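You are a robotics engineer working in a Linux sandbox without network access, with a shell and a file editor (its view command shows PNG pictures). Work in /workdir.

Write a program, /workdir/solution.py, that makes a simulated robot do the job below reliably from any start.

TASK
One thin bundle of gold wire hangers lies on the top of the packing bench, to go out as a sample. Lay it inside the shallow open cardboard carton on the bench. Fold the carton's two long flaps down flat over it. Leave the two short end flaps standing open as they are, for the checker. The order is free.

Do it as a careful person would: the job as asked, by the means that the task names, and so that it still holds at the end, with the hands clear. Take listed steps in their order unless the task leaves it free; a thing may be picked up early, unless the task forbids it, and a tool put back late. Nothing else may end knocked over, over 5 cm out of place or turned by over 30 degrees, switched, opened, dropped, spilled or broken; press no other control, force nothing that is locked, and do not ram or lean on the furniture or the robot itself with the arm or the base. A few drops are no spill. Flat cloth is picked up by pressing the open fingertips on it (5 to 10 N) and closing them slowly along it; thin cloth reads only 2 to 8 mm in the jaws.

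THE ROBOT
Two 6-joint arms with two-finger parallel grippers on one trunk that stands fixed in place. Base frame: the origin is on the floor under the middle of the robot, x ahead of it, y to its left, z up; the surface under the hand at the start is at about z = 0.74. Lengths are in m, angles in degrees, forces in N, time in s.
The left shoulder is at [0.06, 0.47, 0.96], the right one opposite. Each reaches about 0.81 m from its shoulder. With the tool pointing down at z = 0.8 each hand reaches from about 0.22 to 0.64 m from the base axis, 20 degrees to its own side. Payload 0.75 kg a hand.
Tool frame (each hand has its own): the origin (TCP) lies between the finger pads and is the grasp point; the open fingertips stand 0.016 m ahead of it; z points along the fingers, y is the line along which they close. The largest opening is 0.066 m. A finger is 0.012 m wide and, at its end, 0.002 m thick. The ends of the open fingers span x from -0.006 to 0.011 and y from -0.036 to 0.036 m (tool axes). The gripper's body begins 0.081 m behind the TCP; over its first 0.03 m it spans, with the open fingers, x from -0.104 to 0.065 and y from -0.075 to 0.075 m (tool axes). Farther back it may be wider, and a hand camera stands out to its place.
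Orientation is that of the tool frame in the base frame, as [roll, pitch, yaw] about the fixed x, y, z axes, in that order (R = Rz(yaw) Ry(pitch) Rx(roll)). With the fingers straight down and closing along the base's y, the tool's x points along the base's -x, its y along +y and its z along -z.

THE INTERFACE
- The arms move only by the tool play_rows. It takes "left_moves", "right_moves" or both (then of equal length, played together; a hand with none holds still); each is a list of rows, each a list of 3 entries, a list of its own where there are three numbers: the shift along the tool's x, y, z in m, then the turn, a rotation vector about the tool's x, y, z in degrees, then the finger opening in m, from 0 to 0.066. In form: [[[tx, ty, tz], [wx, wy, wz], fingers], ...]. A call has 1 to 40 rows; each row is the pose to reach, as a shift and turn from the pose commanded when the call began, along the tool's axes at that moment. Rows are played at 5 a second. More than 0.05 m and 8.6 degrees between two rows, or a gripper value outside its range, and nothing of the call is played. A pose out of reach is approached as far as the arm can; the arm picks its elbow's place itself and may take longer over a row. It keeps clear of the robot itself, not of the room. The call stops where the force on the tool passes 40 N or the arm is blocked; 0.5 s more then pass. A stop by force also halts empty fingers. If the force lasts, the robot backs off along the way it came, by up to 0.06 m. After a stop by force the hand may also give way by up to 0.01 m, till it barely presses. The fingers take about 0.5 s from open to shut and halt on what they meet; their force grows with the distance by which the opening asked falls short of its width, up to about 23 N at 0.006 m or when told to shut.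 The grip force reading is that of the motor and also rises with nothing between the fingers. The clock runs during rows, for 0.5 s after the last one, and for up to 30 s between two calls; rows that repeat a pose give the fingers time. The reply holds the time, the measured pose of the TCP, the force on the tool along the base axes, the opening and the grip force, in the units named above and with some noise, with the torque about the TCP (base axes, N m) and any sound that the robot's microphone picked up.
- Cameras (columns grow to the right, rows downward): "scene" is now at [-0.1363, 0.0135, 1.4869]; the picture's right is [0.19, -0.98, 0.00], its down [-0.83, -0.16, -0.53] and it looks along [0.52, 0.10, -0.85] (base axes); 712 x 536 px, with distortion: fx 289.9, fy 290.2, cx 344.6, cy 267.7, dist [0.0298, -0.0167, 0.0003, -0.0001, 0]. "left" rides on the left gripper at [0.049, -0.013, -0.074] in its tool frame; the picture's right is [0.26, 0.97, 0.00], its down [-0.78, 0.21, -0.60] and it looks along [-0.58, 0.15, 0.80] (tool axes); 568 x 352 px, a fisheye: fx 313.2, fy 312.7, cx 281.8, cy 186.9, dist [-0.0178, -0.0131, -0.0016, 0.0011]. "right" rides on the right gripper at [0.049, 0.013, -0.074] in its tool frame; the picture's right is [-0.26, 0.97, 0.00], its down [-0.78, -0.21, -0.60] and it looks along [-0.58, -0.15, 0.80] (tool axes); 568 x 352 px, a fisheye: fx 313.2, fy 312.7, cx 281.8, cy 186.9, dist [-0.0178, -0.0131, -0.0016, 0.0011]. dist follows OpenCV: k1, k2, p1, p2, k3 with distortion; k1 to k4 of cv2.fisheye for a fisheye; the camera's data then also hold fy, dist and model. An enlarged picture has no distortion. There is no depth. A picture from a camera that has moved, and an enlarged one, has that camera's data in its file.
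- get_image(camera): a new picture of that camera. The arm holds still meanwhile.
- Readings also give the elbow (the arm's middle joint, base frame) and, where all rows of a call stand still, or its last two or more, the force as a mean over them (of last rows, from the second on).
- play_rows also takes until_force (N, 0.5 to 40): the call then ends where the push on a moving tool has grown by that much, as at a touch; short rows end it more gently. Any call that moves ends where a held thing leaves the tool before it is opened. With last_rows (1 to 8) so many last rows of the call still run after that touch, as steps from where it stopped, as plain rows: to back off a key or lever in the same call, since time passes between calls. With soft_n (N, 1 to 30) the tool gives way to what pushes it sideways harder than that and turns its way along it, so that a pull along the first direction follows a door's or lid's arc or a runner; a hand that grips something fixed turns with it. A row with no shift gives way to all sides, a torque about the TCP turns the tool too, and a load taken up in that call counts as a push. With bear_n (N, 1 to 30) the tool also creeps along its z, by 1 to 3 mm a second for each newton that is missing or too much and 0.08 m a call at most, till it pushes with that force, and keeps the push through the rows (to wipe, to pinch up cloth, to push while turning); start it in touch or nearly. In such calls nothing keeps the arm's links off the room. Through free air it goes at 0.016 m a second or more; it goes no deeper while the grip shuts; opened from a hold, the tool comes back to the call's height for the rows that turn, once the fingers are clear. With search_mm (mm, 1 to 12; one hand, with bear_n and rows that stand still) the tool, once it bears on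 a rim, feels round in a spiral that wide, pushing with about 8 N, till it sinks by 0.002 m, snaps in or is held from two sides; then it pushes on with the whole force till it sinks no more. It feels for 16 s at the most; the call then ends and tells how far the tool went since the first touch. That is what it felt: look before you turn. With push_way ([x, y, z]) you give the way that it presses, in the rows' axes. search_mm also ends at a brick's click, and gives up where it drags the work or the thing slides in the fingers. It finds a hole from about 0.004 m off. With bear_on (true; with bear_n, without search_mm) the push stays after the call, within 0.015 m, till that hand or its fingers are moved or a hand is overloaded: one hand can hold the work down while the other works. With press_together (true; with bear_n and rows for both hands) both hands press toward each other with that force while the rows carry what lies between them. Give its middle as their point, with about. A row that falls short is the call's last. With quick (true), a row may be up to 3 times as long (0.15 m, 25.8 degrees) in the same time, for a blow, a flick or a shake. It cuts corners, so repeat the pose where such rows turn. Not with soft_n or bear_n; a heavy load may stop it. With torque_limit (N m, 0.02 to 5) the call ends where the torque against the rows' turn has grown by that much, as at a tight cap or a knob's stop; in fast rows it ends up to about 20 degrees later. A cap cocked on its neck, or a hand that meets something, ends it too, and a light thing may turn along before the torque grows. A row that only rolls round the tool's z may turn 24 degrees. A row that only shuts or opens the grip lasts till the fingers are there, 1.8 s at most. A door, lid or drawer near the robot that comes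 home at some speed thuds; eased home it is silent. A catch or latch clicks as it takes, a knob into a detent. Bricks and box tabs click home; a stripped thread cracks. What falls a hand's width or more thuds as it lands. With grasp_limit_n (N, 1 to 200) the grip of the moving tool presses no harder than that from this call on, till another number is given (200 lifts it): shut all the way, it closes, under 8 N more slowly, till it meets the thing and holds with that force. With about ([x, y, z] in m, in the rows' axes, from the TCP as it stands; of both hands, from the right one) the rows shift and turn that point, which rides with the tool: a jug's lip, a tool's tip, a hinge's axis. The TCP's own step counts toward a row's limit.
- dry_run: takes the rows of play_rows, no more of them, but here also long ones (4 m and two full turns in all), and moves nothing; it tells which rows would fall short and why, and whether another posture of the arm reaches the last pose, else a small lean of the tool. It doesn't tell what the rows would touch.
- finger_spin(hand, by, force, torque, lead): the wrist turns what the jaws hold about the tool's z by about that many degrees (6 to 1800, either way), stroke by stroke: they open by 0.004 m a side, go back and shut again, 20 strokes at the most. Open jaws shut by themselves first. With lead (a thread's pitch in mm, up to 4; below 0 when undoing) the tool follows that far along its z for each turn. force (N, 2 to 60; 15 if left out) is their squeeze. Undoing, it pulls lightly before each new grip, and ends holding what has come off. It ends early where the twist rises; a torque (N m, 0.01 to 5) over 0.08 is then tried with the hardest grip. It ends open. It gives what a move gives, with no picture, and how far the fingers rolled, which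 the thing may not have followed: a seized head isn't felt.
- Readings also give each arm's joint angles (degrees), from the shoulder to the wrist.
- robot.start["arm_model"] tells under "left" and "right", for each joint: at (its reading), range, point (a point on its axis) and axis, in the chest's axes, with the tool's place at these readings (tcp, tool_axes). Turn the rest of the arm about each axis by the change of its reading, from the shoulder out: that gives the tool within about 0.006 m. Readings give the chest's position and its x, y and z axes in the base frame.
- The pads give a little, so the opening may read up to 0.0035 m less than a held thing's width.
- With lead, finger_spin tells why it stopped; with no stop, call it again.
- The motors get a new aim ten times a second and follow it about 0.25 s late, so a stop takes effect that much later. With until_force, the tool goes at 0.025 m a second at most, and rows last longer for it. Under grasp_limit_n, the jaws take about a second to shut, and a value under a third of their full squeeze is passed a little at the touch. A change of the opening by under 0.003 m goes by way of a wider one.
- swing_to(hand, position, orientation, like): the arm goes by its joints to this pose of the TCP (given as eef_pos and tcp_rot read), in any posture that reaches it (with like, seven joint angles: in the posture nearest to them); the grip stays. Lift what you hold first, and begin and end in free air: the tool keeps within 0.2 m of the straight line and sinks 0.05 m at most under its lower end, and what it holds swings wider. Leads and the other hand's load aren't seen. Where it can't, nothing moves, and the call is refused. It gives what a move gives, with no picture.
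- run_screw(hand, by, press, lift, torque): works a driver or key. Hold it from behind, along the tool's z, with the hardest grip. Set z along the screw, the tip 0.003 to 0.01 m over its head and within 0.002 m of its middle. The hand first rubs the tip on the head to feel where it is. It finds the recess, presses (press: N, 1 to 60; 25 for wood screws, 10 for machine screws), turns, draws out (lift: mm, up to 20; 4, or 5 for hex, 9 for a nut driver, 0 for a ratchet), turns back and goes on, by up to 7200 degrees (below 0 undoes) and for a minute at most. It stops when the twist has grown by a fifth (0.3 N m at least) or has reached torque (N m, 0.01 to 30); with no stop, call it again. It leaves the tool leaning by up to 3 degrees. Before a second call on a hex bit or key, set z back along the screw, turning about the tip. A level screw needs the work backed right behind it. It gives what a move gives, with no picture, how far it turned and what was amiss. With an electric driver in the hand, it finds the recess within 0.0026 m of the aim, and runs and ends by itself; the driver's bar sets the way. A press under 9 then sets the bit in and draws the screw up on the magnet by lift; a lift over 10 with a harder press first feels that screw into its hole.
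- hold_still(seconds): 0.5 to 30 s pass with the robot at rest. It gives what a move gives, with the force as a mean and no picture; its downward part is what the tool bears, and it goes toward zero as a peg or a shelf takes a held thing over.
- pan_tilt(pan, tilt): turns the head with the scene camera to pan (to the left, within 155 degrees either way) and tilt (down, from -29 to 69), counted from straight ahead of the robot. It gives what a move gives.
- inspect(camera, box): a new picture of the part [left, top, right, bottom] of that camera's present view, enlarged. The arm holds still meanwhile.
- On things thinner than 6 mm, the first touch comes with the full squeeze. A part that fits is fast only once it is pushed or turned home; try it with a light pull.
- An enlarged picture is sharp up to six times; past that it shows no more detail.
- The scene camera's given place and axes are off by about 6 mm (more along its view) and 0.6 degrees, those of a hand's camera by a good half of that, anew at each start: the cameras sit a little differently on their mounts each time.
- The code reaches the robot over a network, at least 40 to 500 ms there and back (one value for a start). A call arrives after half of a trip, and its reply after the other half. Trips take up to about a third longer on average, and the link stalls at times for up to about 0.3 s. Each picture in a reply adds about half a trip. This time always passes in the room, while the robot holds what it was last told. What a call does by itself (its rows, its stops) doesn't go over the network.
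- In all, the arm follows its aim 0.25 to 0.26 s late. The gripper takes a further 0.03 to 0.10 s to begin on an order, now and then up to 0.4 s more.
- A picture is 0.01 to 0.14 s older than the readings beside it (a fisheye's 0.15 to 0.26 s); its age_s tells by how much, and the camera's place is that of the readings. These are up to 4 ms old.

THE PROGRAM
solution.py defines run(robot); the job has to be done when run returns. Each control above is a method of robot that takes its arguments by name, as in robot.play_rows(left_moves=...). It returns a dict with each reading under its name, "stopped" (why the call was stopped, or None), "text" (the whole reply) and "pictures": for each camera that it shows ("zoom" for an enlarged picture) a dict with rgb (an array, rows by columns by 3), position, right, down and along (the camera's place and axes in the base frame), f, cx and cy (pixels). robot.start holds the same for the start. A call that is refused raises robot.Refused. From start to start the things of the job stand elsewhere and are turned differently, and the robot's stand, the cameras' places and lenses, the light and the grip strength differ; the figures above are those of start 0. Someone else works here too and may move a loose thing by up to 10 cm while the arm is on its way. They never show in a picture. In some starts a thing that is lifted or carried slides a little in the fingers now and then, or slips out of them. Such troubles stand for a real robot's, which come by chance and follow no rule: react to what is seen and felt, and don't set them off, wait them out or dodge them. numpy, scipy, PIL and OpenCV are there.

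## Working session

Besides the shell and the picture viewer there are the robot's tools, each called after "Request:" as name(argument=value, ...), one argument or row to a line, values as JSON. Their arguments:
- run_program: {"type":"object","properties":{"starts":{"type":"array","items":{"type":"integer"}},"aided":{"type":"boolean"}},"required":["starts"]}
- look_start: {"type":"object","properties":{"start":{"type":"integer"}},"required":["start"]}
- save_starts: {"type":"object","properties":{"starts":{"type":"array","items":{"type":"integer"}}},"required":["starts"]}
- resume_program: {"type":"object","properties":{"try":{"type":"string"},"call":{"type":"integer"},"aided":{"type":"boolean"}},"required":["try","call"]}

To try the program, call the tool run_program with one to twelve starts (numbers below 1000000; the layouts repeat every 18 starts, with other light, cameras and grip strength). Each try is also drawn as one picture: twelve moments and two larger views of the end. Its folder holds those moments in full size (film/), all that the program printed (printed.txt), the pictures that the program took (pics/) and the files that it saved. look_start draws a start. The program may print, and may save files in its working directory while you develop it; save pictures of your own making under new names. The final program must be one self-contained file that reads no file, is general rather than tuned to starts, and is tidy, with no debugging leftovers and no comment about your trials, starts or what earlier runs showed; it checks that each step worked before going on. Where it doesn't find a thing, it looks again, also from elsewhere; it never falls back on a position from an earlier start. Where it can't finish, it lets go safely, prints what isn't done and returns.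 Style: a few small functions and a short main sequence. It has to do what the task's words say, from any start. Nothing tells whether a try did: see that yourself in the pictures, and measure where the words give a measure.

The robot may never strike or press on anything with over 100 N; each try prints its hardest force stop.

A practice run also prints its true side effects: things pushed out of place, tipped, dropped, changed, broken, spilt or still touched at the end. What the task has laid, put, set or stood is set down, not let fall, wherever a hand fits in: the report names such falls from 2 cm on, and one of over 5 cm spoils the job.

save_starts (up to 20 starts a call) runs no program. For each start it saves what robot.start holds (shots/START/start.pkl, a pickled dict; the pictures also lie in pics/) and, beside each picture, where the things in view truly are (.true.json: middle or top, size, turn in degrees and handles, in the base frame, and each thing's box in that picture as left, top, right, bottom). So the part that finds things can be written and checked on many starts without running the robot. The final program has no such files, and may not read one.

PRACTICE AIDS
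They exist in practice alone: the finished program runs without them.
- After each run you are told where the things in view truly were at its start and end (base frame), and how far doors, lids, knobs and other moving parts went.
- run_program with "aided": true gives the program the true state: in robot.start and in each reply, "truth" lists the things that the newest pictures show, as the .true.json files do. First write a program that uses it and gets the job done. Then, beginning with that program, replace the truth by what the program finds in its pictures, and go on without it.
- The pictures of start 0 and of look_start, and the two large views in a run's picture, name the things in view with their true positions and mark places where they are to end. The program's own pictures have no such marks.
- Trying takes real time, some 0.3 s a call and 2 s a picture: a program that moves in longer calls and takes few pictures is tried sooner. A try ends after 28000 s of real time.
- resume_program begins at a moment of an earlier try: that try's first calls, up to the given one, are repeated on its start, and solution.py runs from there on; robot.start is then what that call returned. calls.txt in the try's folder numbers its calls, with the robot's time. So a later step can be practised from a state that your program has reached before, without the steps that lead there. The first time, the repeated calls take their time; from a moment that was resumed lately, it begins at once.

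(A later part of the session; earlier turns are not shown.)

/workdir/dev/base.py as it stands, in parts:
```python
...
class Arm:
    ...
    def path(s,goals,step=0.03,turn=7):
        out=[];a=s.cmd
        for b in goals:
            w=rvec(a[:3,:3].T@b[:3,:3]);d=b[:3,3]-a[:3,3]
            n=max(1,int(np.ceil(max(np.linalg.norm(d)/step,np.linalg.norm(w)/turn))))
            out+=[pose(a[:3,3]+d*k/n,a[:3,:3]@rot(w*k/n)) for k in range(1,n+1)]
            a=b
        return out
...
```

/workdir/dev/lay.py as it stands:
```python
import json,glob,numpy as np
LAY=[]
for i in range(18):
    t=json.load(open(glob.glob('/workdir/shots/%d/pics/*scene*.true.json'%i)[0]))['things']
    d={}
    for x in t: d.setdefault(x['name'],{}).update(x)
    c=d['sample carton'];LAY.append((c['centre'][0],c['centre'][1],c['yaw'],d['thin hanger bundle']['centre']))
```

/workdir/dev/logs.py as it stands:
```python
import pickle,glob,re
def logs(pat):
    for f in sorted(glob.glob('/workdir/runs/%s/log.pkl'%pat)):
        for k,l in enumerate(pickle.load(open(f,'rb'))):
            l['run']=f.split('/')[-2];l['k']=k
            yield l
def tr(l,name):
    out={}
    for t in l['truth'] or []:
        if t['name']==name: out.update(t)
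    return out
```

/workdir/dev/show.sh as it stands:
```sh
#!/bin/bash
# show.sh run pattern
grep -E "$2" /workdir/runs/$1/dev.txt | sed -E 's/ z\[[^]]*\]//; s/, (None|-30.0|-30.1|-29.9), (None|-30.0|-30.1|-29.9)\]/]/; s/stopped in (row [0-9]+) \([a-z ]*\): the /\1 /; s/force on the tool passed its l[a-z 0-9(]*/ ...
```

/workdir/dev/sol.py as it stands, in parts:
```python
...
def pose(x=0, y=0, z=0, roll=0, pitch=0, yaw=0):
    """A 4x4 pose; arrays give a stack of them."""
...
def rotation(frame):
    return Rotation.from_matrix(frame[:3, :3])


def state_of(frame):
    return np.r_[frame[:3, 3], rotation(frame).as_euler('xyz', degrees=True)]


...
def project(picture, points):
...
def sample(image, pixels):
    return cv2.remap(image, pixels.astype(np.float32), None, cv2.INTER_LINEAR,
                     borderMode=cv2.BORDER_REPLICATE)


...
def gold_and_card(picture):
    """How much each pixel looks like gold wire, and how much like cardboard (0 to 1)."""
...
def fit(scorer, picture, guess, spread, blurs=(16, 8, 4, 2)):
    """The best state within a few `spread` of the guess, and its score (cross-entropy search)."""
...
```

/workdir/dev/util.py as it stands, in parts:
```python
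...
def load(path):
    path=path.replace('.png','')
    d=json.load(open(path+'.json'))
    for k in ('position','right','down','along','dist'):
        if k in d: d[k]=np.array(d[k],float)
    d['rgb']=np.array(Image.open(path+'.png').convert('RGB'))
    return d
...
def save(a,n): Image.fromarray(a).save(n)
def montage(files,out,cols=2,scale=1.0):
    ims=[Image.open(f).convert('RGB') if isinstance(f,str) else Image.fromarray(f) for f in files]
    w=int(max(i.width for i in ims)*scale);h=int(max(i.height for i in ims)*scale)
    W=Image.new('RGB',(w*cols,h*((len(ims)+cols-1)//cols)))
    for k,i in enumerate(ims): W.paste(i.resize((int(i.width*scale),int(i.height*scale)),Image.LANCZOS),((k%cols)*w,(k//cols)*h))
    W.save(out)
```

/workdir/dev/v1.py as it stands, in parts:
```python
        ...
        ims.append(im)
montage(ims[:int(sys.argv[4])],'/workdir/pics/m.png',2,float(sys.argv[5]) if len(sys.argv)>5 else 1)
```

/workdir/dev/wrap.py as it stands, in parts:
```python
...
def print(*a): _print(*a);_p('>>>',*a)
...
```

```bash
cd /workdir; cat > dev/g1.py <<'E'
import sys,pickle;sys.path.insert(0,'dev')
from sol import *
from PIL import Image
out=pickle.load(open('runs/019_start56/o.pkl','rb'))
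ims=[]
for k,(F,pic) in enumerate(out[:2]):
    a,z=np.meshgrid(np.arange(-0.16,0.11,0.0004),np.arange(-0.27,0.03,0.0004))
    P=np.stack([a,0*a,z],-1) if k==0 else np.stack([0*a,a+0.025,z],-1)
    im=sample(pic['rgb'],project(pic,P@F[:3,:3].T+F[:3,3]))
    im=(255*(im/255)**0.6).astype('uint8').copy()
    for v in np.arange(-0.3,0.3,0.02):
        c=int((v+0.16-(0.025 if k else 0))/0.0004);r=int((v+0.27)/0.0004)
        cv2.line(im,(c,0),(c,2000),(255,0,0),1);cv2.line(im,(0,r),(2000,r),(255,0,0),1)
        cv2.putText(im,'%d'%round(v*1000),(c+2,12),0,0.4,(0,0,255));cv2.putText(im,'%d'%round(v*1000),(2,r-2),0,0.4,(0,0,255))
    ims.append(im)
Image.fromarray(np.hstack(ims)).save('pics/m.png')
E
python3 dev/g1.py
```

```text
(no output)
```

View /workdir/pics/m.png

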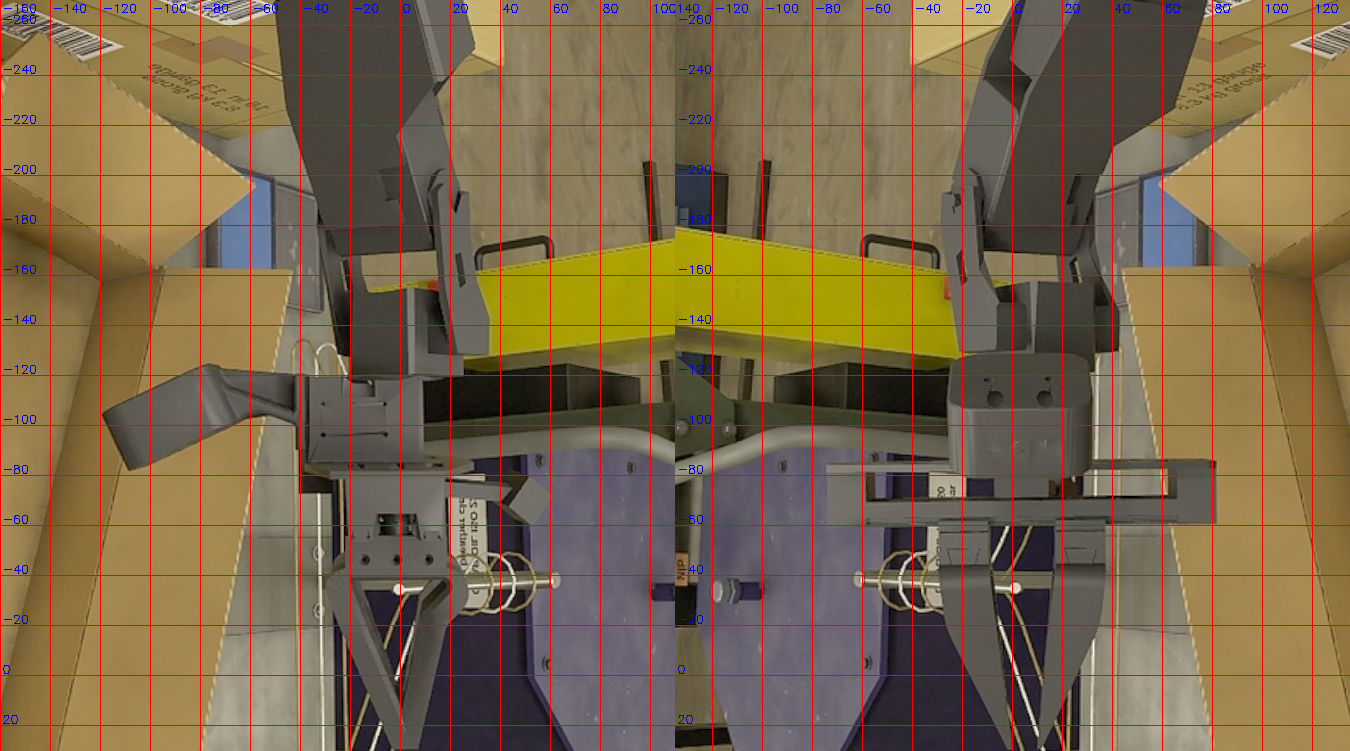

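```bash
cd /workdir; cat > dev/g2.py <<'E'
import sys;sys.path.insert(0,'dev')
from sol import *
from scipy.spatial import cKDTree
def box(x,y,z,s=0.004): return np.array(list(itertools.product(*[np.linspace(a,b,max(2,int((b-a)/s)+1)) for a,b in(x,y,z)])))
def grip(side,op=0.01):
    P={}
    h=box((-.023,.023),(-.026,.026),(-.013,.013));h=h@Rotation.from_euler('y',23,degrees=True).as_matrix().T+[-.085,0,-.116]
    P['head']=h;P['stalk']=box((-.07,-.025),(-.015,.015),(-.135,-.118))
    P['body']=box((-.026,.026),(-.032,.032),(-.135,-.095));P['rail']=box((-.03,.03),(-.075,.075),(-.098,-.075))
    P['wrist']=box((-.03,.035),(-.036,.036),(-.21,-.135));c=.013*side
    P['cam']=box((.03,.065),(c-.012,c+.012),(-.095,-.074))
    f=[]
    for z in np.arange(-.075,.017,.004):
        w=np.interp(z,[-.075,-.05,.016],[.022,.026,.005]);t=np.interp(z,[-.075,-.035,.016],[.02,.02,.002])
        for s in(1,-1): f+=[(x,s*(op/2+y),z) for x in np.linspace(-w,w,8) for y in(0,t)]
    P['fing']=np.array(f)
    return P
def clear(A,B,opa=0.01,opb=0.066):
    out=[]
    for a,pa in grip(-1,opa).items():
        T=cKDTree(pa@A[:3,:3].T+A[:3,3])
        for b,pb in grip(1,opb).items(): out.append((round(T.query(pb@B[:3,:3].T+B[:3,3])[0].min()*1000),a,b))
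    return sorted(out)[:4]
if __name__=='__main__':
    L=pose(-0.026,0.005,0.003,180,-25,25)
    for lean in(28,32,35,38):
        for dx in(0,0.006):
            R=pose(0.028+dx,0.004-dx*.466,-0.003,180,lean,-25);print(lean,dx,clear(L,R))
    R=pose(0.028,0.004,-0.003,180,28,-25)
    for d in [(0,0,-1),(-.5,0,-.87),(-.7,0,-.7),(-.87,0,-.5)]:
        print(d,[clear(L@pose(*np.multiply(d,s)),R,0.05,0.007)[0] for s in(0,.01,.02,.04,.06,.08)])
    print('56 read',clear(pose(0.3163,0.0455,1.0159,167.7,-20,-75.9),pose(0.3062,-0.0097,0.9944,-167.3,18.7,-117.3),.04,.007))
    print(state_of(inv(pose(0.3163,0.0455,1.0159,167.7,-20,-75.9))@pose(0.3062,-0.0097,0.9944,-167.3,18.7,-117.3)).round(3),state_of(inv(L)@R).round(3))
E
python3 dev/g2.py; dev/show.sh 017_start56 'bundle score' | head
```

```text
28 0 [(6, 'rail', 'rail'), (11, 'cam', 'head'), (25, 'rail', 'fing'), (26, 'fing', 'fing')]
28 0.006 [(12, 'cam', 'head'), (12, 'rail', 'rail'), (29, 'rail', 'fing'), (30, 'rail', 'head')]
32 0 [(12, 'rail', 'rail'), (15, 'cam', 'head'), (27, 'fing', 'fing'), (28, 'rail', 'fing')]
32 0.006 [(17, 'cam', 'head'), (17, 'rail', 'rail'), (32, 'rail', 'fing'), (34, 'fing', 'fing')]
35 0 [(16, 'rail', 'rail'), (19, 'cam', 'head'), (28, 'fing', 'fing'), (31, 'rail', 'fing')]
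35 0.006 [(21, 'rail', 'rail'), (23, 'cam', 'head'), (33, 'fing', 'fing'), (35, 'rail', 'fing')]
38 0 [(20, 'rail', 'rail'), (24, 'cam', 'head'), (27, 'fing', 'fing'), (33, 'rail', 'fing')]
38 0.006 [(26, 'rail', 'rail'), (29, 'cam', 'head'), (33, 'fing', 'fing'), (37, 'rail', 'fing')]
(0, 0, -1) [(6, 'rail', 'rail'), (2, 'cam', 'head'), (1, 'cam', 'head'), (1, 'cam', 'head'), (6, 'cam', 'head'), (20, 'cam', 'head')]
(-0.5, 0, -0.87) [(6, 'rail', 'rail'), (6, 'cam', 'head'), (4, 'cam', 'head'), (11, 'cam', 'head'), (23, 'cam', 'head'), (40, 'cam', 'head')]
(-0.7, 0, -0.7) [(6, 'rail', 'rail'), (8, 'cam', 'head'), (7, 'cam', 'head'), (18, 'cam', 'head'), (31, 'cam', 'head'), (47, 'cam', 'head')]
(-0.87, 0, -0.5) [(6, 'rail', 'rail'), (11, 'cam', 'head'), (12, 'cam', 'head'), (24, 'cam', 'head'), (41, 'cam', 'head'), (58, 'cam', 'head')]
56 read [(0, 'body', 'head'), (0, 'rail', 'head'), (3, 'cam', 'head'), (8, 'rail', 'stalk')]
[ 4.1000e-02  1.5000e-02  4.2000e-02  7.9990e+00 -4.1700e+01  4.1637e+01] [ 4.1000e-02  2.4000e-02  2.6000e-02 -2.5700e+01 -4.1709e+01  6.4961e+01]
 track bundle score -0.00 state [0.408 -0.035 0.754 0.52 -0.15 105.671] d [0.8 -2.4 0.3 -0. -0.1 0. ]
 track bundle score 0.02 state [0.399 -0.034 0.751 -0.217 0.027 -74.122] d [-8.7 -1.7 -1.9 0.3 -0. 0.2]
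 fit bundle score 0.63 state [0.38 0.512 0.757 -0.244 0.468 -90.328] d [0.2 -0.9 -2.4 -0.8 1.3 1. ]
 fit bundle score 0.64 state [0.384 0.506 0.764 4.115 0.343 -90.242] d [4.5 -6. 7.6 4.4 -0.1 0.1]
 track bundle score 0.52 state [0.371 0.517 0.984 6.717 -1.277 -88.452] d [-7.1 8. -4.8 -1.7 -1. 2.5]
 track bundle score 0.53 state [0.305 0.035 1.004 -0.38 -3.768 -104.555] d [-6.7 20.1 -8.6 1.3 -1.3 1.1]
 fit bundle score 0.37 state [0.312 0.017 0.992 3.14 -8.955 -100.187] d [7. -18. -11.7 3.5 -5.2 4.4]
 fit bundle score 0.32 state [0.307 0.012 0.989 7.318 -13.736 -98.095] d [-5.3 -4.2 -2.9 4.2 -4.8 2.1]
 track bundle score 0.48 state [0.311 0.041 1.008 16.19 -6.866 -102.716] d [-1.9 21. 10. 1.2 4.2 -2.7]
 track bundle score 0.56 state [0.413 -0.029 0.997 16.016 1.672 -73.504] d [-0.6 2.8 -4.1 0.1 -0.1 2.2]
```

```bash
cd /workdir; cat > dev/g3.py <<'E'
import sys;sys.path.insert(0,'dev')
from sol import *
from logs import *
from g2 import clear
np.set_printoptions(suppress=True,linewidth=200)
run=None
for l in logs('01[3-7]_*'):
    if not l['tag'].startswith('hand_over') and not l['tag'].startswith('lay_in/look'): continue
    if not l['fits']: continue
    s,sc=l['fits'][-1][3]
    if l['tag']=='hand_over/look_at_held': B=pose(*s);print('\n'+l['run'],end=' ');b=tr(l,'thin hanger bundle')
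    elif l['tag'].startswith('hand_over'):
        d=inv(B)@pose(*s);print('%s %.2f'%(rotation(d).as_rotvec(degrees=True).round().astype(int),sc),end=' ')
    else: print('| held',rotation(inv(l['R']@inv(pose(0.028,0.004,0,180,28,-25)))@pose(*s)).as_rotvec(degrees=True).round().astype(int),end='')
E
python3 dev/g3.py
```

```text
013_start37 [5 6 1] 0.40 [5 6 1] 0.35 [5 6 1] 0.34 | held [ 5 -3  2]
013_start47 [ 0  1 -3] 0.36 [ 2 -4 -2] 0.36 | held [ 18 -10  -6]
013_start48 [ 4 -3  6] 0.35 [3 0 6] 0.32 | held [ 7  2 -5]
016_start37 [2 3 1] 0.34 [3 3 1] 0.34 [3 3 1] 0.33 | held [ 4 -3  3]
016_start45 [ 1 -2  1] 0.42 [ 4 -7  3] 0.38 | held [ 9  4 -2]
016_start47 [ 1 -3 -2] 0.35 [ 2 -7 -1] 0.34 | held [11  3  1]
016_start52 [-2  3 -1] 0.38 [-2  3 -1] 0.39 | held [10 -1  2]
017_start54 [ 4 -3  2] 0.32 [0 1 0] 0.31 | held [10 -1  1]
017_start56 [ 4 -5  4] 0.37 [  9 -10   7] 0.32 | held [ 8  4 -4]
017_start57 [ 4 -1  1] 0.37 | held [ 5  1 -2]
017_start60 [ 5 -6  1] 0.36 [  6 -11   2] 0.33 | held [ 9  4 -1]
017_start61 [-2  2 -1] 0.33 [-2  2 -1] 0.34 [-2  2 -1] 0.34 | held [ 7 -7  0]
017_start62 [-2 -1 -5] 0.36 [ 1 -8 -2] 0.33 | held [13  4  3]
017_start67 [ 0 -1  0] 0.33 [ 0 -1  0] 0.32 | held [7 0 2]
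017_start68 [ 6 -3  1] 0.33 [10 -7  4] 0.29 | held [7 4 0]
017_start69 [3 0 3] 0.37 [12 -7  6] 0.34 [14 -8  5] 0.23 | held [ 4  1 -3]
017_start71 [ 5 -4  2] 0.35 [  9 -10   4] 0.32 | held [ 5 -1 -2]
```

```bash
cd /workdir; cat dev/v1.py; python3 dev/v1.py '017_start[567][69810]' right hand_over 9 0.8
```

```text
import sys
from sol import *
from logs import *
from util import montage
ims=[]
for l in logs(sys.argv[1]):
    if l['cam']==sys.argv[2] and sys.argv[3] in l['tag'] and l['fits']:
        im=l['pic']['rgb'].copy()
        for kind,name,g,(st,sc) in l['fits']:
            if name.startswith('bundle'):
                for dz in(-0.012,0.012):
                    for u in project(l['pic'],place(st,WIRE+[0,0,dz])): cv2.circle(im,(int(np.clip(u[0],-9,9999)),int(np.clip(u[1],-9,9999))),1,(255,0,0) if dz>0 else (0,0,255),-1)
        cv2.putText(im,'%s #%d %.2f'%(l['run'],l['n'],sc),(5,15),0,0.5,(0,255,0),1)
        ims.append(im)
montage(ims[:int(sys.argv[4])],'/workdir/pics/m.png',2,float(sys.argv[5]) if len(sys.argv)>5 else 1)
```

View /workdir/pics/m.png

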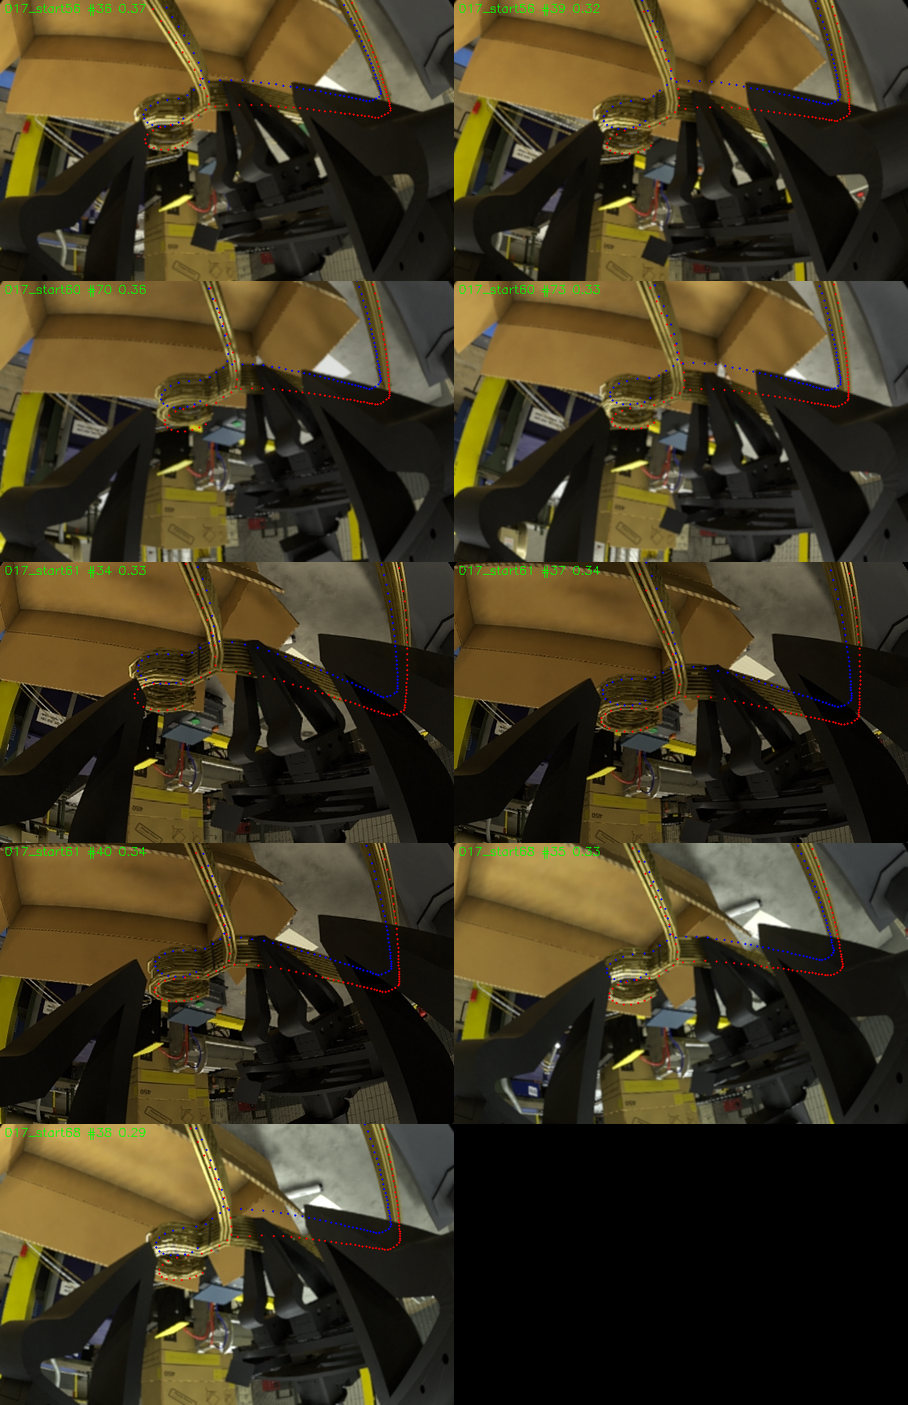

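```bash
cd /workdir; cat > dev/g4.py <<'E'
import sys;sys.path.insert(0,'dev')
from sol import *
from logs import *
from util import montage
ims=[]
for l in logs('017_start[56][6018]'):
    if l['cam']=='right' and l['n'] in(39,73,38,40):
        p=l['pic'];g=gold_and_card(p)[0]
        ims+=[(255*(p['rgb']/255)**.6).astype('uint8'),np.repeat((g*255).astype('uint8')[...,None],3,2)]
        print(l['run'],p['rgb'][125:150:3,335:341].reshape(-1,3).mean(0))
montage(ims[:8],'/workdir/pics/m.png',2,1)
E
python3 dev/g4.py
```

```text
017_start56 [44.33333333 35.57407407 13.31481481]
017_start60 [20.27777778 17.11111111  9.96296296]
017_start61 [15.14814815 12.77777778  8.14814815]
017_start68 [22.22222222 21.92592593 17.18518519]
```

View /workdir/pics/m.png

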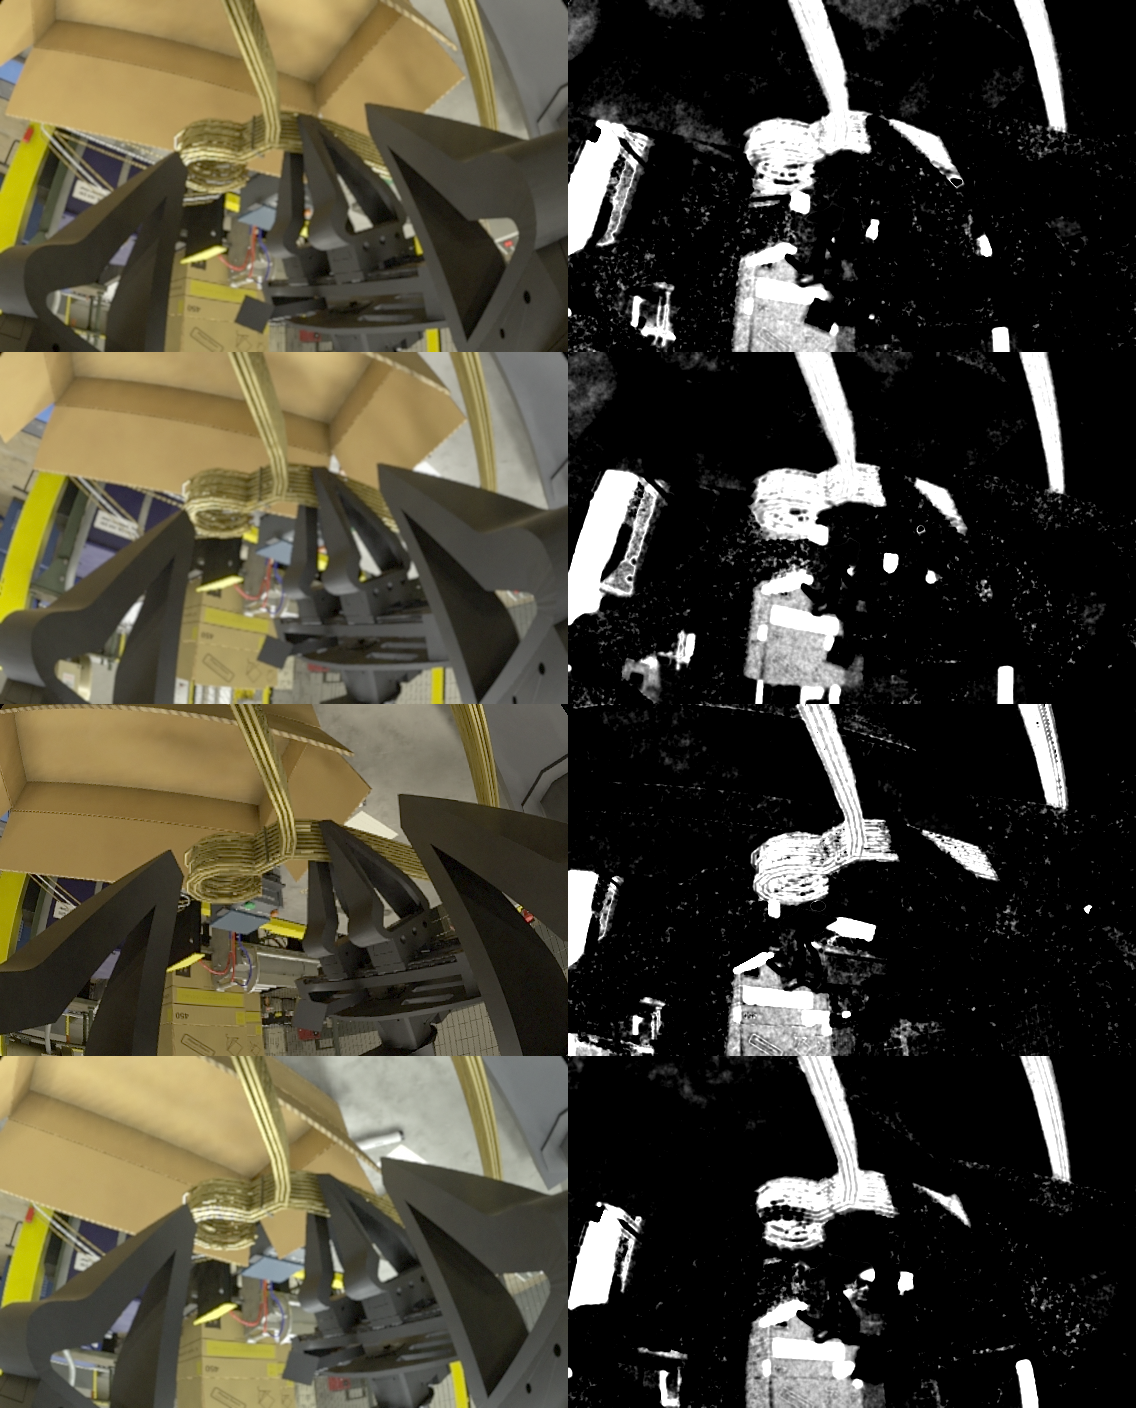

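```bash
cd /workdir; cat > dev/g5.py <<'E'
import sys;sys.path.insert(0,'dev')
from sol import *
from logs import *
from multiprocessing import Pool
np.set_printoptions(suppress=True,linewidth=200)
cv2.setNumThreads(1)
jobs=[]
for l in logs('01[67]_*'):
    if not l['fits']: continue
    if l['tag']=='hand_over/look_at_held': B=l['fits'][-1][3][0]
    elif l['tag'].startswith('hand_over'): jobs.append((l['run'],l['pic'],B,l['fits'][-1][2]))
G=np.array([0.028,0.004,0,1])
def f(j):
    run,pic,B,g=j;o=run
    for rs in(3,1.5,0.8):
        s,sc=fit(bundle_score,pic,np.r_[g[:3],B[3:]],np.array([.012]*3+[rs]*3))
        d=inv(pose(*B))@pose(*s)
        o+=' | %-11s %-14s %.2f'%(rotation(d).as_rotvec(degrees=True).round().astype(int),((d@G-G)[:3]*1000).round().astype(int),sc)
    return o
with Pool(4) as p: print('\n'.join(p.map(f,jobs)))
E
nproc; OMP_NUM_THREADS=1 python3 dev/g5.py
```

```text
2
016_start37 | [2 3 1]     [ 17   5 -12]  0.34 | [-1  1  0]  [ 16   6 -11]  0.33 | [0 1 0]     [ 16   5 -10]  0.33
016_start37 | [3 3 1]     [ 18   4 -13]  0.34 | [2 2 1]     [ 17   4 -12]  0.34 | [1 1 1]     [ 16   5 -12]  0.33
016_start37 | [3 3 1]     [ 18   4 -12]  0.33 | [2 2 1]     [ 18   4 -11]  0.33 | [1 0 0]     [ 17   5 -11]  0.33
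016_start45 | [ 1 -2  1]  [ 11   3 -13]  0.42 | [ 1 -1  1]  [ 11   3 -14]  0.42 | [1 0 1]     [ 11   3 -14]  0.42
016_start45 | [ 4 -6  3]  [ 12   1 -14]  0.38 | [1 0 1]     [ 12   2 -15]  0.40 | [1 0 1]     [ 11   3 -15]  0.40
016_start47 | [ 1 -4 -2]  [-7  0 -2]     0.35 | [ 0  0 -3]  [-8  1 -2]     0.37 | [ 0  0 -2]  [-9  1 -3]     0.37
016_start47 | [ 0  0 -3]  [-9  1 -2]     0.37 | [ 0  0 -3]  [-9  1 -3]     0.37 | [ 0  0 -2]  [-9  1 -3]     0.36
016_start52 | [-2  3 -1]  [-10   5  -2]  0.38 | [0 0 0]     [-10   4  -1]  0.37 | [0 0 0]     [-10   4  -1]  0.37
016_start52 | [ 1 -3  1]  [-9  3 -1]     0.38 | [0 0 0]     [-10   4  -1]  0.37 | [0 0 0]     [-9  4 -1]     0.37
017_start54 | [ 4 -3  2]  [-1 -1 -9]     0.32 | [1 1 0]     [ -3   0 -10]  0.34 | [1 0 0]     [ -4   1 -10]  0.35
017_start54 | [0 2 0]     [ -3   1 -12]  0.33 | [0 1 0]     [ -3   1 -12]  0.34 | [0 1 0]     [ -4   1 -12]  0.34
017_start56 | [ 4 -5  4]  [ 14  13 -10]  0.37 | [ 2 -1  3]  [ 15  14 -10]  0.37 | [1 0 2]     [16 13 -9]     0.35
017_start56 | [1 0 3]     [ 16  14 -11]  0.35 | [1 0 3]     [ 16  14 -11]  0.35 | [1 0 2]     [ 16  14 -10]  0.33
017_start57 | [ 4 -1  1]  [-4  3  3]     0.37 | [3 0 1]     [-5  3  3]     0.38 | [1 0 1]     [-6  4  2]     0.37
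017_start60 | [ 5 -6  1]  [  1  -1 -13]  0.36 | [ 1 -2 -1]  [ -2   1 -16]  0.36 | [ 0 -1 -1]  [ -2   1 -17]  0.38
017_start60 | [-1 -3 -1]  [ -5   3 -17]  0.34 | [-1 -2 -1]  [ -4   3 -18]  0.35 | [ 0 -1  0]  [ -4   3 -18]  0.35
017_start61 | [-2  2 -2]  [26 -5  4]     0.33 | [-2  1 -1]  [26 -5  5]     0.32 | [-1  1 -1]  [27 -6  5]     0.31
017_start61 | [-2  2 -1]  [27 -4  3]     0.33 | [-2  2 -1]  [27 -4  3]     0.33 | [-1  1 -1]  [27 -4  4]     0.32
017_start61 | [-1  2 -1]  [28 -5  3]     0.34 | [-1  1 -1]  [28 -5  3]     0.34 | [-1  1 -1]  [28 -5  4]     0.32
017_start62 | [-1 -1 -5]  [18  2 -6]     0.35 | [-1  0 -4]  [18  2 -7]     0.36 | [-1  0 -4]  [17  2 -8]     0.34
017_start62 | [ 1 -8 -2]  [18  1 -6]     0.33 | [-2 -1 -4]  [17  4 -7]     0.36 | [-1  0 -3]  [16  4 -8]     0.34
017_start67 | [ 0 -1  0]  [ 15   8 -14]  0.33 | [ 0 -1  0]  [ 15   8 -14]  0.33 | [0 0 0]     [ 15   8 -14]  0.33
017_start67 | [ 0 -1  0]  [ 16   8 -14]  0.32 | [0 0 0]     [ 16   8 -14]  0.33 | [0 0 0]     [ 16   9 -14]  0.34
017_start68 | [ 6 -3  1]  [ 1  9 -6]     0.33 | [1 1 1]     [-2 11 -8]     0.34 | [1 0 1]     [-2 12 -7]     0.34
017_start68 | [ 6 -2  2]  [ 0 10 -6]     0.30 | [1 1 0]     [-2 12 -7]     0.31 | [1 1 0]     [-3 12 -7]     0.32
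017_start69 | [3 0 3]     [-6 16 -9]     0.37 | [2 0 2]     [-6 16 -9]     0.38 | [1 0 2]     [-6 16 -9]     0.36
017_start69 | [4 0 3]     [ -5  15 -10]  0.32 | [2 0 3]     [ -6  16 -11]  0.35 | [1 0 2]     [ -6  16 -11]  0.34
017_start69 | [3 2 3]     [-5 15 -8]     0.33 | [2 2 3]     [-7 15 -8]     0.34 | [1 0 2]     [-8 16 -8]     0.32
017_start71 | [ 5 -4  2]  [ 7 -4  1]     0.35 | [ 3 -1  1]  [ 6 -3  0]     0.37 | [2 0 1]     [ 4 -2 -1]     0.36
017_start71 | [ 3 -2  1]  [ 4 -3  1]     0.35 | [ 2 -1  1]  [ 4 -2  0]     0.36 | [1 0 1]     [ 3 -2 -1]     0.35
```

```bash
cd /workdir; sed -e "s#l\['tag'\]=='hand_over/look_at_held'#l['tag']=='pick_up/find'#; s#startswith('hand_over')#startswith('pick_up/home')#; s#G=np.array(\[0.028,0.004#G=np.array([-0.026,0.005#; s#(3,1.5,0.8)#(3,2,1.5)#" dev/g5.py > dev/g6.py; OMP_NUM_THREADS=1 python3 dev/g6.py
```

```text
016_start37 | [ 3 -2  2]  [8 9 3]        0.67 | [ 2 -2  2]  [9 9 3]        0.67 | [ 2 -2  2]  [9 9 3]        0.67
016_start45 | [ 3  2 -5]  [  0  -4 -13]  0.61 | [ 2  2 -5]  [  0  -4 -13]  0.61 | [ 2  1 -5]  [  0  -4 -14]  0.61
016_start45 | [ 2  2 -5]  [  1  -5 -13]  0.62 | [ 2  2 -5]  [  1  -5 -13]  0.62 | [ 2  2 -5]  [  1  -5 -13]  0.62
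016_start47 | [ 2 -1 -1]  [-1  4  1]     0.65 | [ 2 -1 -1]  [-1  4  1]     0.65 | [ 1 -1 -1]  [-1  4  1]     0.65
016_start52 | [3 1 1]     [-4 13 -1]     0.64 | [2 1 1]     [-4 13 -2]     0.64 | [2 1 1]     [-4 13 -2]     0.64
016_start52 | [3 1 1]     [-4 12 -1]     0.63 | [3 1 1]     [-4 12 -1]     0.63 | [2 1 1]     [-4 12 -2]     0.62
017_start54 | [ 1 -4  1]  [ 5 13 -7]     0.63 | [ 1 -4  1]  [ 5 13 -7]     0.63 | [ 1 -3  1]  [ 5 13 -7]     0.63
017_start54 | [ 1 -4  2]  [ 5 14 -8]     0.62 | [ 0 -4  2]  [ 5 14 -8]     0.62 | [ 0 -4  2]  [ 5 14 -8]     0.62
017_start56 | [4 0 0]     [6 4 8]        0.64 | [4 0 0]     [6 5 7]        0.64 | [3 0 0]     [6 5 7]        0.64
017_start57 | [ 3  5 -5]  [-13 -11  -4]  0.60 | [ 3  4 -5]  [-13 -11  -5]  0.60 | [ 2  4 -5]  [-13 -11  -5]  0.60
017_start57 | [ 3  4 -5]  [-10 -11  -2]  0.63 | [ 3  4 -5]  [-10 -11  -2]  0.63 | [ 3  4 -5]  [-10 -11  -2]  0.63
017_start57 | [ 2  5 -5]  [-11 -10  -2]  0.62 | [ 2  5 -5]  [-11 -10  -3]  0.62 | [ 2  4 -5]  [-11 -10  -3]  0.62
017_start60 | [-1 -2  2]  [-10   0   0]  0.62 | [-1 -2  2]  [-10   0   0]  0.62 | [-1 -2  1]  [-10   0   0]  0.62
017_start60 | [-1 -2  1]  [-10   1   1]  0.64 | [-1 -2  1]  [-10   1   2]  0.64 | [-1 -2  1]  [-10   1   2]  0.64
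017_start60 | [-2 -3  1]  [-6 -4  8]     0.59 | [-2 -3  1]  [-6 -4  8]     0.59 | [-2 -3  1]  [-6 -4  9]     0.59
017_start60 | [-2 -3  1]  [-6 -4 10]     0.64 | [-1 -3  1]  [-6 -4 10]     0.64 | [-1 -3  1]  [-6 -4 11]     0.63
017_start61 | [ 3  0 -2]  [2 9 4]        0.67 | [ 2  0 -2]  [2 9 3]        0.67 | [ 2  0 -2]  [2 9 3]        0.67
017_start62 | [  4   3 -10] [10 -7 -4]     0.63 | [  3   3 -10] [10 -7 -5]     0.64 | [ 1 -3 -4]  [-21  -9 -15]  0.25
017_start62 | [  2   3 -11] [15 -6 -5]     0.66 | [  2   3 -10] [15 -6 -6]     0.66 | [  2   3 -10] [15 -6 -6]     0.66
017_start62 | [  1   3 -10] [14 -5 -6]     0.64 | [  1   3 -10] [14 -5 -6]     0.64 | [  1   3 -10] [13 -5 -7]     0.63
017_start67 | [2 0 0]     [-4  9  2]     0.64 | [2 0 0]     [-3  9  1]     0.64 | [2 0 0]     [-3  9  1]     0.64
017_start68 | [1 1 5]     [-17   9   2]  0.61 | [1 1 5]     [-17   9   2]  0.62 | [1 1 5]     [-16   9   2]  0.62
017_start68 | [2 1 5]     [-16  10   3]  0.63 | [2 1 5]     [-16  10   2]  0.63 | [2 1 5]     [-16  10   2]  0.63
017_start69 | [-1 -2  5]  [ 0  8 -8]     0.62 | [-1 -2  5]  [ 0  8 -8]     0.62 | [-1 -2  5]  [ 0  8 -8]     0.62
017_start69 | [ 0 -2  5]  [-1  8 -7]     0.65 | [ 0 -2  5]  [-1  8 -7]     0.65 | [ 0 -2  5]  [-1  8 -7]     0.65
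017_start71 | [-1  1  0]  [ 2 -6  2]     0.61 | [-1  1  0]  [ 2 -7  2]     0.61 | [-1  1  0]  [ 2 -7  2]     0.61
017_start71 | [0 1 0]     [ 3 -6  3]     0.64 | [0 1 0]     [ 3 -6  2]     0.64 | [0 1 0]     [ 3 -6  2]     0.64
017_start71 | [0 1 0]     [ 2 -6  3]     0.64 | [0 1 0]     [ 2 -6  3]     0.64 | [0 1 0]     [ 2 -6  3]     0.64
```

```bash
cd /workdir; python3 -c "
import sys;sys.path.insert(0,'dev')
from lay import LAY
for i,l in enumerate(LAY): print(i,l)"; cat dev/ik.py | head -40
```

```text
0 (0.397, -0.067, -72.0, [0.378, 0.503, 0.754])
1 (0.492, -0.063, -71.0, [0.378, 0.453, 0.754])
2 (0.404, -0.043, 106.0, [0.378, 0.503, 0.754])
3 (0.436, -0.009, -52.0, [0.378, 0.503, 0.754])
4 (0.432, -0.068, -116.0, [0.378, 0.503, 0.754])
5 (0.46, -0.132, 174.0, [0.428, 0.503, 0.754])
6 (0.429, -0.059, 112.0, [0.378, 0.503, 0.754])
7 (0.5, -0.078, -70.0, [0.428, 0.453, 0.754])
8 (0.374, -0.022, 92.0, [0.378, 0.553, 0.754])
9 (0.44, -0.05, -47.0, [0.378, 0.503, 0.754])
10 (0.526, -0.219, 17.0, [0.478, 0.403, 0.754])
11 (0.459, -0.129, 150.0, [0.428, 0.503, 0.754])
12 (0.472, -0.033, 9.0, [0.478, 0.503, 0.754])
13 (0.444, -0.02, 64.0, [0.378, 0.503, 0.754])
14 (0.464, -0.053, -96.0, [0.378, 0.453, 0.754])
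15 (0.473, -0.122, -67.0, [0.378, 0.453, 0.754])
16 (0.447, -0.008, 130.0, [0.428, 0.503, 0.754])
17 (0.425, -0.009, -61.0, [0.378, 0.503, 0.754])
from base import *
import pickle
S=pickle.load(open('/workdir/shots/0/start.pkl','rb'))
def fk(side,q,jac=False):
    m=S['arm_model'][side];T=np.eye(4);ax=[];pt=[]
    for a,p,at,qq in zip(m['axis'],m['point'],m['at'],q):
        a=np.array(a,float);p=np.array(p)+[0,0,0.96]
        ax.append(T[:3,:3]@a);pt.append((T@[*p,1])[:3])
        R=rot(a*(qq-at));T=T@pose(p-R@p,R)
    E=T@pose(np.array(m['tcp'])+[0,0,0.96],Rot.from_matrix(np.array(m['tool_axes']).T).as_matrix())
    if jac: return E,np.array([np.r_[np.cross(a,E[:3,3]-p),0.2*a] for a,p in zip(ax,pt)]).T,pt
    return E
def ik(side,T,q):
    q=np.array(q,float)
    for _ in range(60):
        E,J,_p=fk(side,q,True)
        e=np.r_[T[:3,3]-E[:3,3],0.2*np.radians(rvec(T[:3,:3]@E[:3,:3].T))]
        if np.linalg.norm(e)<1e-4: break
        d=np.degrees(np.linalg.solve(J.T@J+1e-5*np.eye(7),J.T@e));q+=d*min(1,10/np.abs(d).max())
    return q,np.linalg.norm(e)
def follow(side,poses,q=None):
    q=q if q is not None else S['arm_model'][side]['at'];a=fk(side,q);out=[];Q=[]
    for b in poses:
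        w=rvec(a[:3,:3].T@b[:3,:3]);d=b[:3,3]-a[:3,3];worst=0
        for k in range(1,16):
            q,e=ik(side,pose(a[:3,3]+d*k/15,a[:3,:3]@rot(w*k/15)),q);Q.append(q);worst=max(worst,e)
        out.append((np.round(np.delete(q,2)).astype(int).tolist(),round(worst,3)));a=b
    return out,np.array(Q)
```

```bash
cd /workdir; cat > solution.py <<'E'
import numpy as np
def run(robot):
    r=robot.dry_run(left_moves=[[[0,0,0],[0,0,0],0.066]])
    print(r.keys());print(r['text'])
    r=robot.dry_run(left_moves=[[[-1,0,0],[0,0,0],0.066]])
    print(r['text'])
    show=lambda n,r:print(n,r['left_eef_pos'],r['left_contact_force'],r['right_eef_pos'],r['right_contact_force'],r['stopped'],r['clock'])
    up=[[[0,0,-0.02],[0,0,0],0.066]];dn=[[[0,0,0.02],[0,0,0],0.066]]
    show('start',robot.start)
    show('up',robot.play_rows(left_moves=up,right_moves=up))
    for k in range(2):
        show('dn',robot.play_rows(left_moves=dn,right_moves=dn))
        show('up',r:=robot.play_rows(left_moves=up,right_moves=up))
    r=robot.swing_to(hand='right',position=r['right_eef_pos'],orientation=r['right_tcp_rot'],like=r['right_joint angles']);show('swing',r)
    show('dn',robot.play_rows(left_moves=dn,right_moves=dn))
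    show('up',r:=robot.play_rows(left_moves=up,right_moves=up))
    show('touch',robot.play_rows(left_moves=[[[0,0,0.03],[0,0,0],0.066]],until_force=0.5))
    show('dn',robot.play_rows(left_moves=dn,right_moves=dn))
    show('up',r:=robot.play_rows(left_moves=up,right_moves=up))
E
```

```text
(no output)
```

Request:
run_program(
  starts=[56],
  aided=true,
)

```text
start 56: the program ran to its end; ended at 11 s after 13 calls; force stops 0; side effects: none; picture: runs/020_start56/film.png
truly, at the start (base frame, m): thin hanger bundle middle [0.378, 0.503, 0.754], turned -90.0 degrees; sample carton top [0.404, -0.043, 0.748], turned 106.0 degrees; sample carton back flap middle [0.297, -0.074, 0.864], turned to -10.0 degrees (shut 90.0, open 0.0); sample carton front flap middle [0.519, -0.01, 0.862], turned to -20.0 degrees (shut 90.0, open 0.0); sample carton right flap middle [0.339, 0.182, 0.853], turned to -30.0 degrees (shut 90.0, open 0.0); sample carton left flap middle [0.469, -0.268, 0.853], turned to -30.0 degrees (shut 90.0, open 0.0); sample carton middle [0.404, -0.043, 0.777], turned 106.0 degrees; marker pen middle [0.41, 0.305, 0.749], turned -35.0 degrees; rubber stamp middle [0.5, 0.3, 0.779], turned -90.0 degrees; print key middle [0.659, 0.312, 0.832], slid to -0.0 (shut 0.0, open 0.003); lot card middle [0.415, 0.435, 0.74], turned -87.0 degrees; printer power switch middle [0.658, 0.377, 0.834], slid to 0.0 (shut 0.0, open 0.016); sponge middle [0.53, 0.485, 0.756]; label printer middle [0.7, 0.34, 0.784], turned -90.0 degrees; wire hanger middle [0.725, 0.015, 0.887], turned -90.0 degrees; printer lid middle [0.739, 0.338, 0.833], turned to -0.0 degrees (shut 0.0, open 105.0)
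truly, at the end (base frame, m): thin hanger bundle middle [0.378, 0.503, 0.754], turned -90.0 degrees; sample carton top [0.404, -0.043, 0.748], turned 106.0 degrees; sample carton back flap middle [0.297, -0.074, 0.864], turned to -10.0 degrees (shut 90.0, open 0.0); sample carton front flap middle [0.519, -0.01, 0.862], turned to -20.0 degrees (shut 90.0, open 0.0); sample carton right flap middle [0.339, 0.182, 0.853], turned to -30.0 degrees (shut 90.0, open 0.0); sample carton left flap middle [0.469, -0.268, 0.853], turned to -30.0 degrees (shut 90.0, open 0.0); sample carton middle [0.404, -0.043, 0.777], turned 106.0 degrees; marker pen middle [0.41, 0.305, 0.749], turned -35.0 degrees; rubber stamp middle [0.5, 0.3, 0.779], turned -90.0 degrees; print key middle [0.659, 0.312, 0.832], slid to -0.0 (shut 0.0, open 0.003); lot card middle [0.415, 0.435, 0.74], turned -87.0 degrees; printer power switch middle [0.658, 0.377, 0.834], slid to 0.0 (shut 0.0, open 0.016); sponge middle [0.53, 0.485, 0.756]; label printer middle [0.7, 0.34, 0.784], turned -90.0 degrees; wire hanger middle [0.725, 0.015, 0.887], turned -90.0 degrees; printer lid middle [0.739, 0.338, 0.833], turned to -0.0 degrees (shut 0.0, open 105.0)
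truly, parts that move: sample carton back flap turns from 90 (shut) to 0 (open) degrees: -10 at the start, -10 to -10 on the way, -10 at the end; sample carton front flap turns from 90 (shut) to 0 (open) degrees: -20 at the start, -20 to -20 on the way, -20 at the end; sample carton right flap turns from 90 (shut) to 0 (open) degrees: -30 at the start, -30 to -30 on the way, -30 at the end; sample carton left flap turns from 90 (shut) to 0 (open) degrees: -30 at the start, -30 to -30 on the way, -30 at the end; print key slides from 0 (shut) to 3 (open) mm: -0 at the start, -0 to -0 on the way, -0 at the end; printer power switch slides from 0 (shut) to 16 (open) mm: 0 at the start, 0 to 0 on the way, 0 at the end; printer lid turns from 0 (shut) to 105 (open) degrees: -0 at the start, -0 to -0 on the way, -0 at the end
dict_keys(['stopped', 'text', 'every row is in reach', 'truth', 'pictures'])
every row is in reach
left hand would fall short: row 1 (row 1: the arm is stretched; short by 0.835 m and 0.0 degrees; no clear posture reaches the last pose from here)
start [0.3709, 0.1927, 1.0045] [-0.1, -1.1, 0.7] [0.333, -0.1184, 1.0044] [0.6, -0.4, 0.2] None 0.0
up [0.3705, 0.1932, 1.0185] [-6.1, 6.4, -6.8] [0.3324, -0.1192, 1.0189] [-6.1, -8.3, -8.4] None 1.3
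dn [0.3713, 0.1924, 1.0064] [6.5, -5.2, 6.0] [0.3342, -0.1169, 1.0085] [5.6, 6.3, 6.5] None 2.2
up [0.3699, 0.1942, 1.0157] [-6.1, 4.3, -8.2] [0.3329, -0.1186, 1.0201] [-7.4, -9.8, -8.9] None 3.1
dn [0.3716, 0.1926, 1.0077] [7.2, -5.1, 6.3] [0.3336, -0.1179, 1.0066] [7.9, 9.5, 6.1] None 4.0
up [0.3708, 0.1938, 1.0205] [-6.6, 6.9, -6.9] [0.3322, -0.1194, 1.0167] [-5.8, -7.7, -9.7] None 5.0
swing [0.371, 0.1932, 1.0211] [-6.6, 5.1, -7.9] [0.3321, -0.1192, 1.0162] [3.1, 4.0, 7.5] None 5.9
dn [0.3713, 0.1929, 1.0078] [6.5, -6.7, 6.3] [0.3318, -0.1198, 0.9966] [3.0, 2.3, 8.1] None 6.8
up [0.3706, 0.1937, 1.0191] [-5.8, 4.8, -8.1] [0.3307, -0.1211, 1.0084] [-10.4, -13.0, -6.9] None 7.7
touch [0.3715, 0.1928, 1.0192] [1.1, -1.1, -0.3] [0.3306, -0.121, 1.0093] [2.1, 1.8, 1.5] stopped in row 1 (left hand): the force on the tool changed by as much as was asked; the commanded pose now lies on the row's line, as far along as the tool got 8.9
dn [0.3711, 0.1929, 1.0027] [6.1, -5.6, 6.1] [0.33, -0.1222, 0.9928] [5.8, 8.6, 6.0] None 9.8
up [0.3701, 0.1941, 1.013] [-5.9, 5.2, -7.8] [0.3292, -0.123, 1.0046] [-6.8, -8.8, -8.1] None 10.7
```

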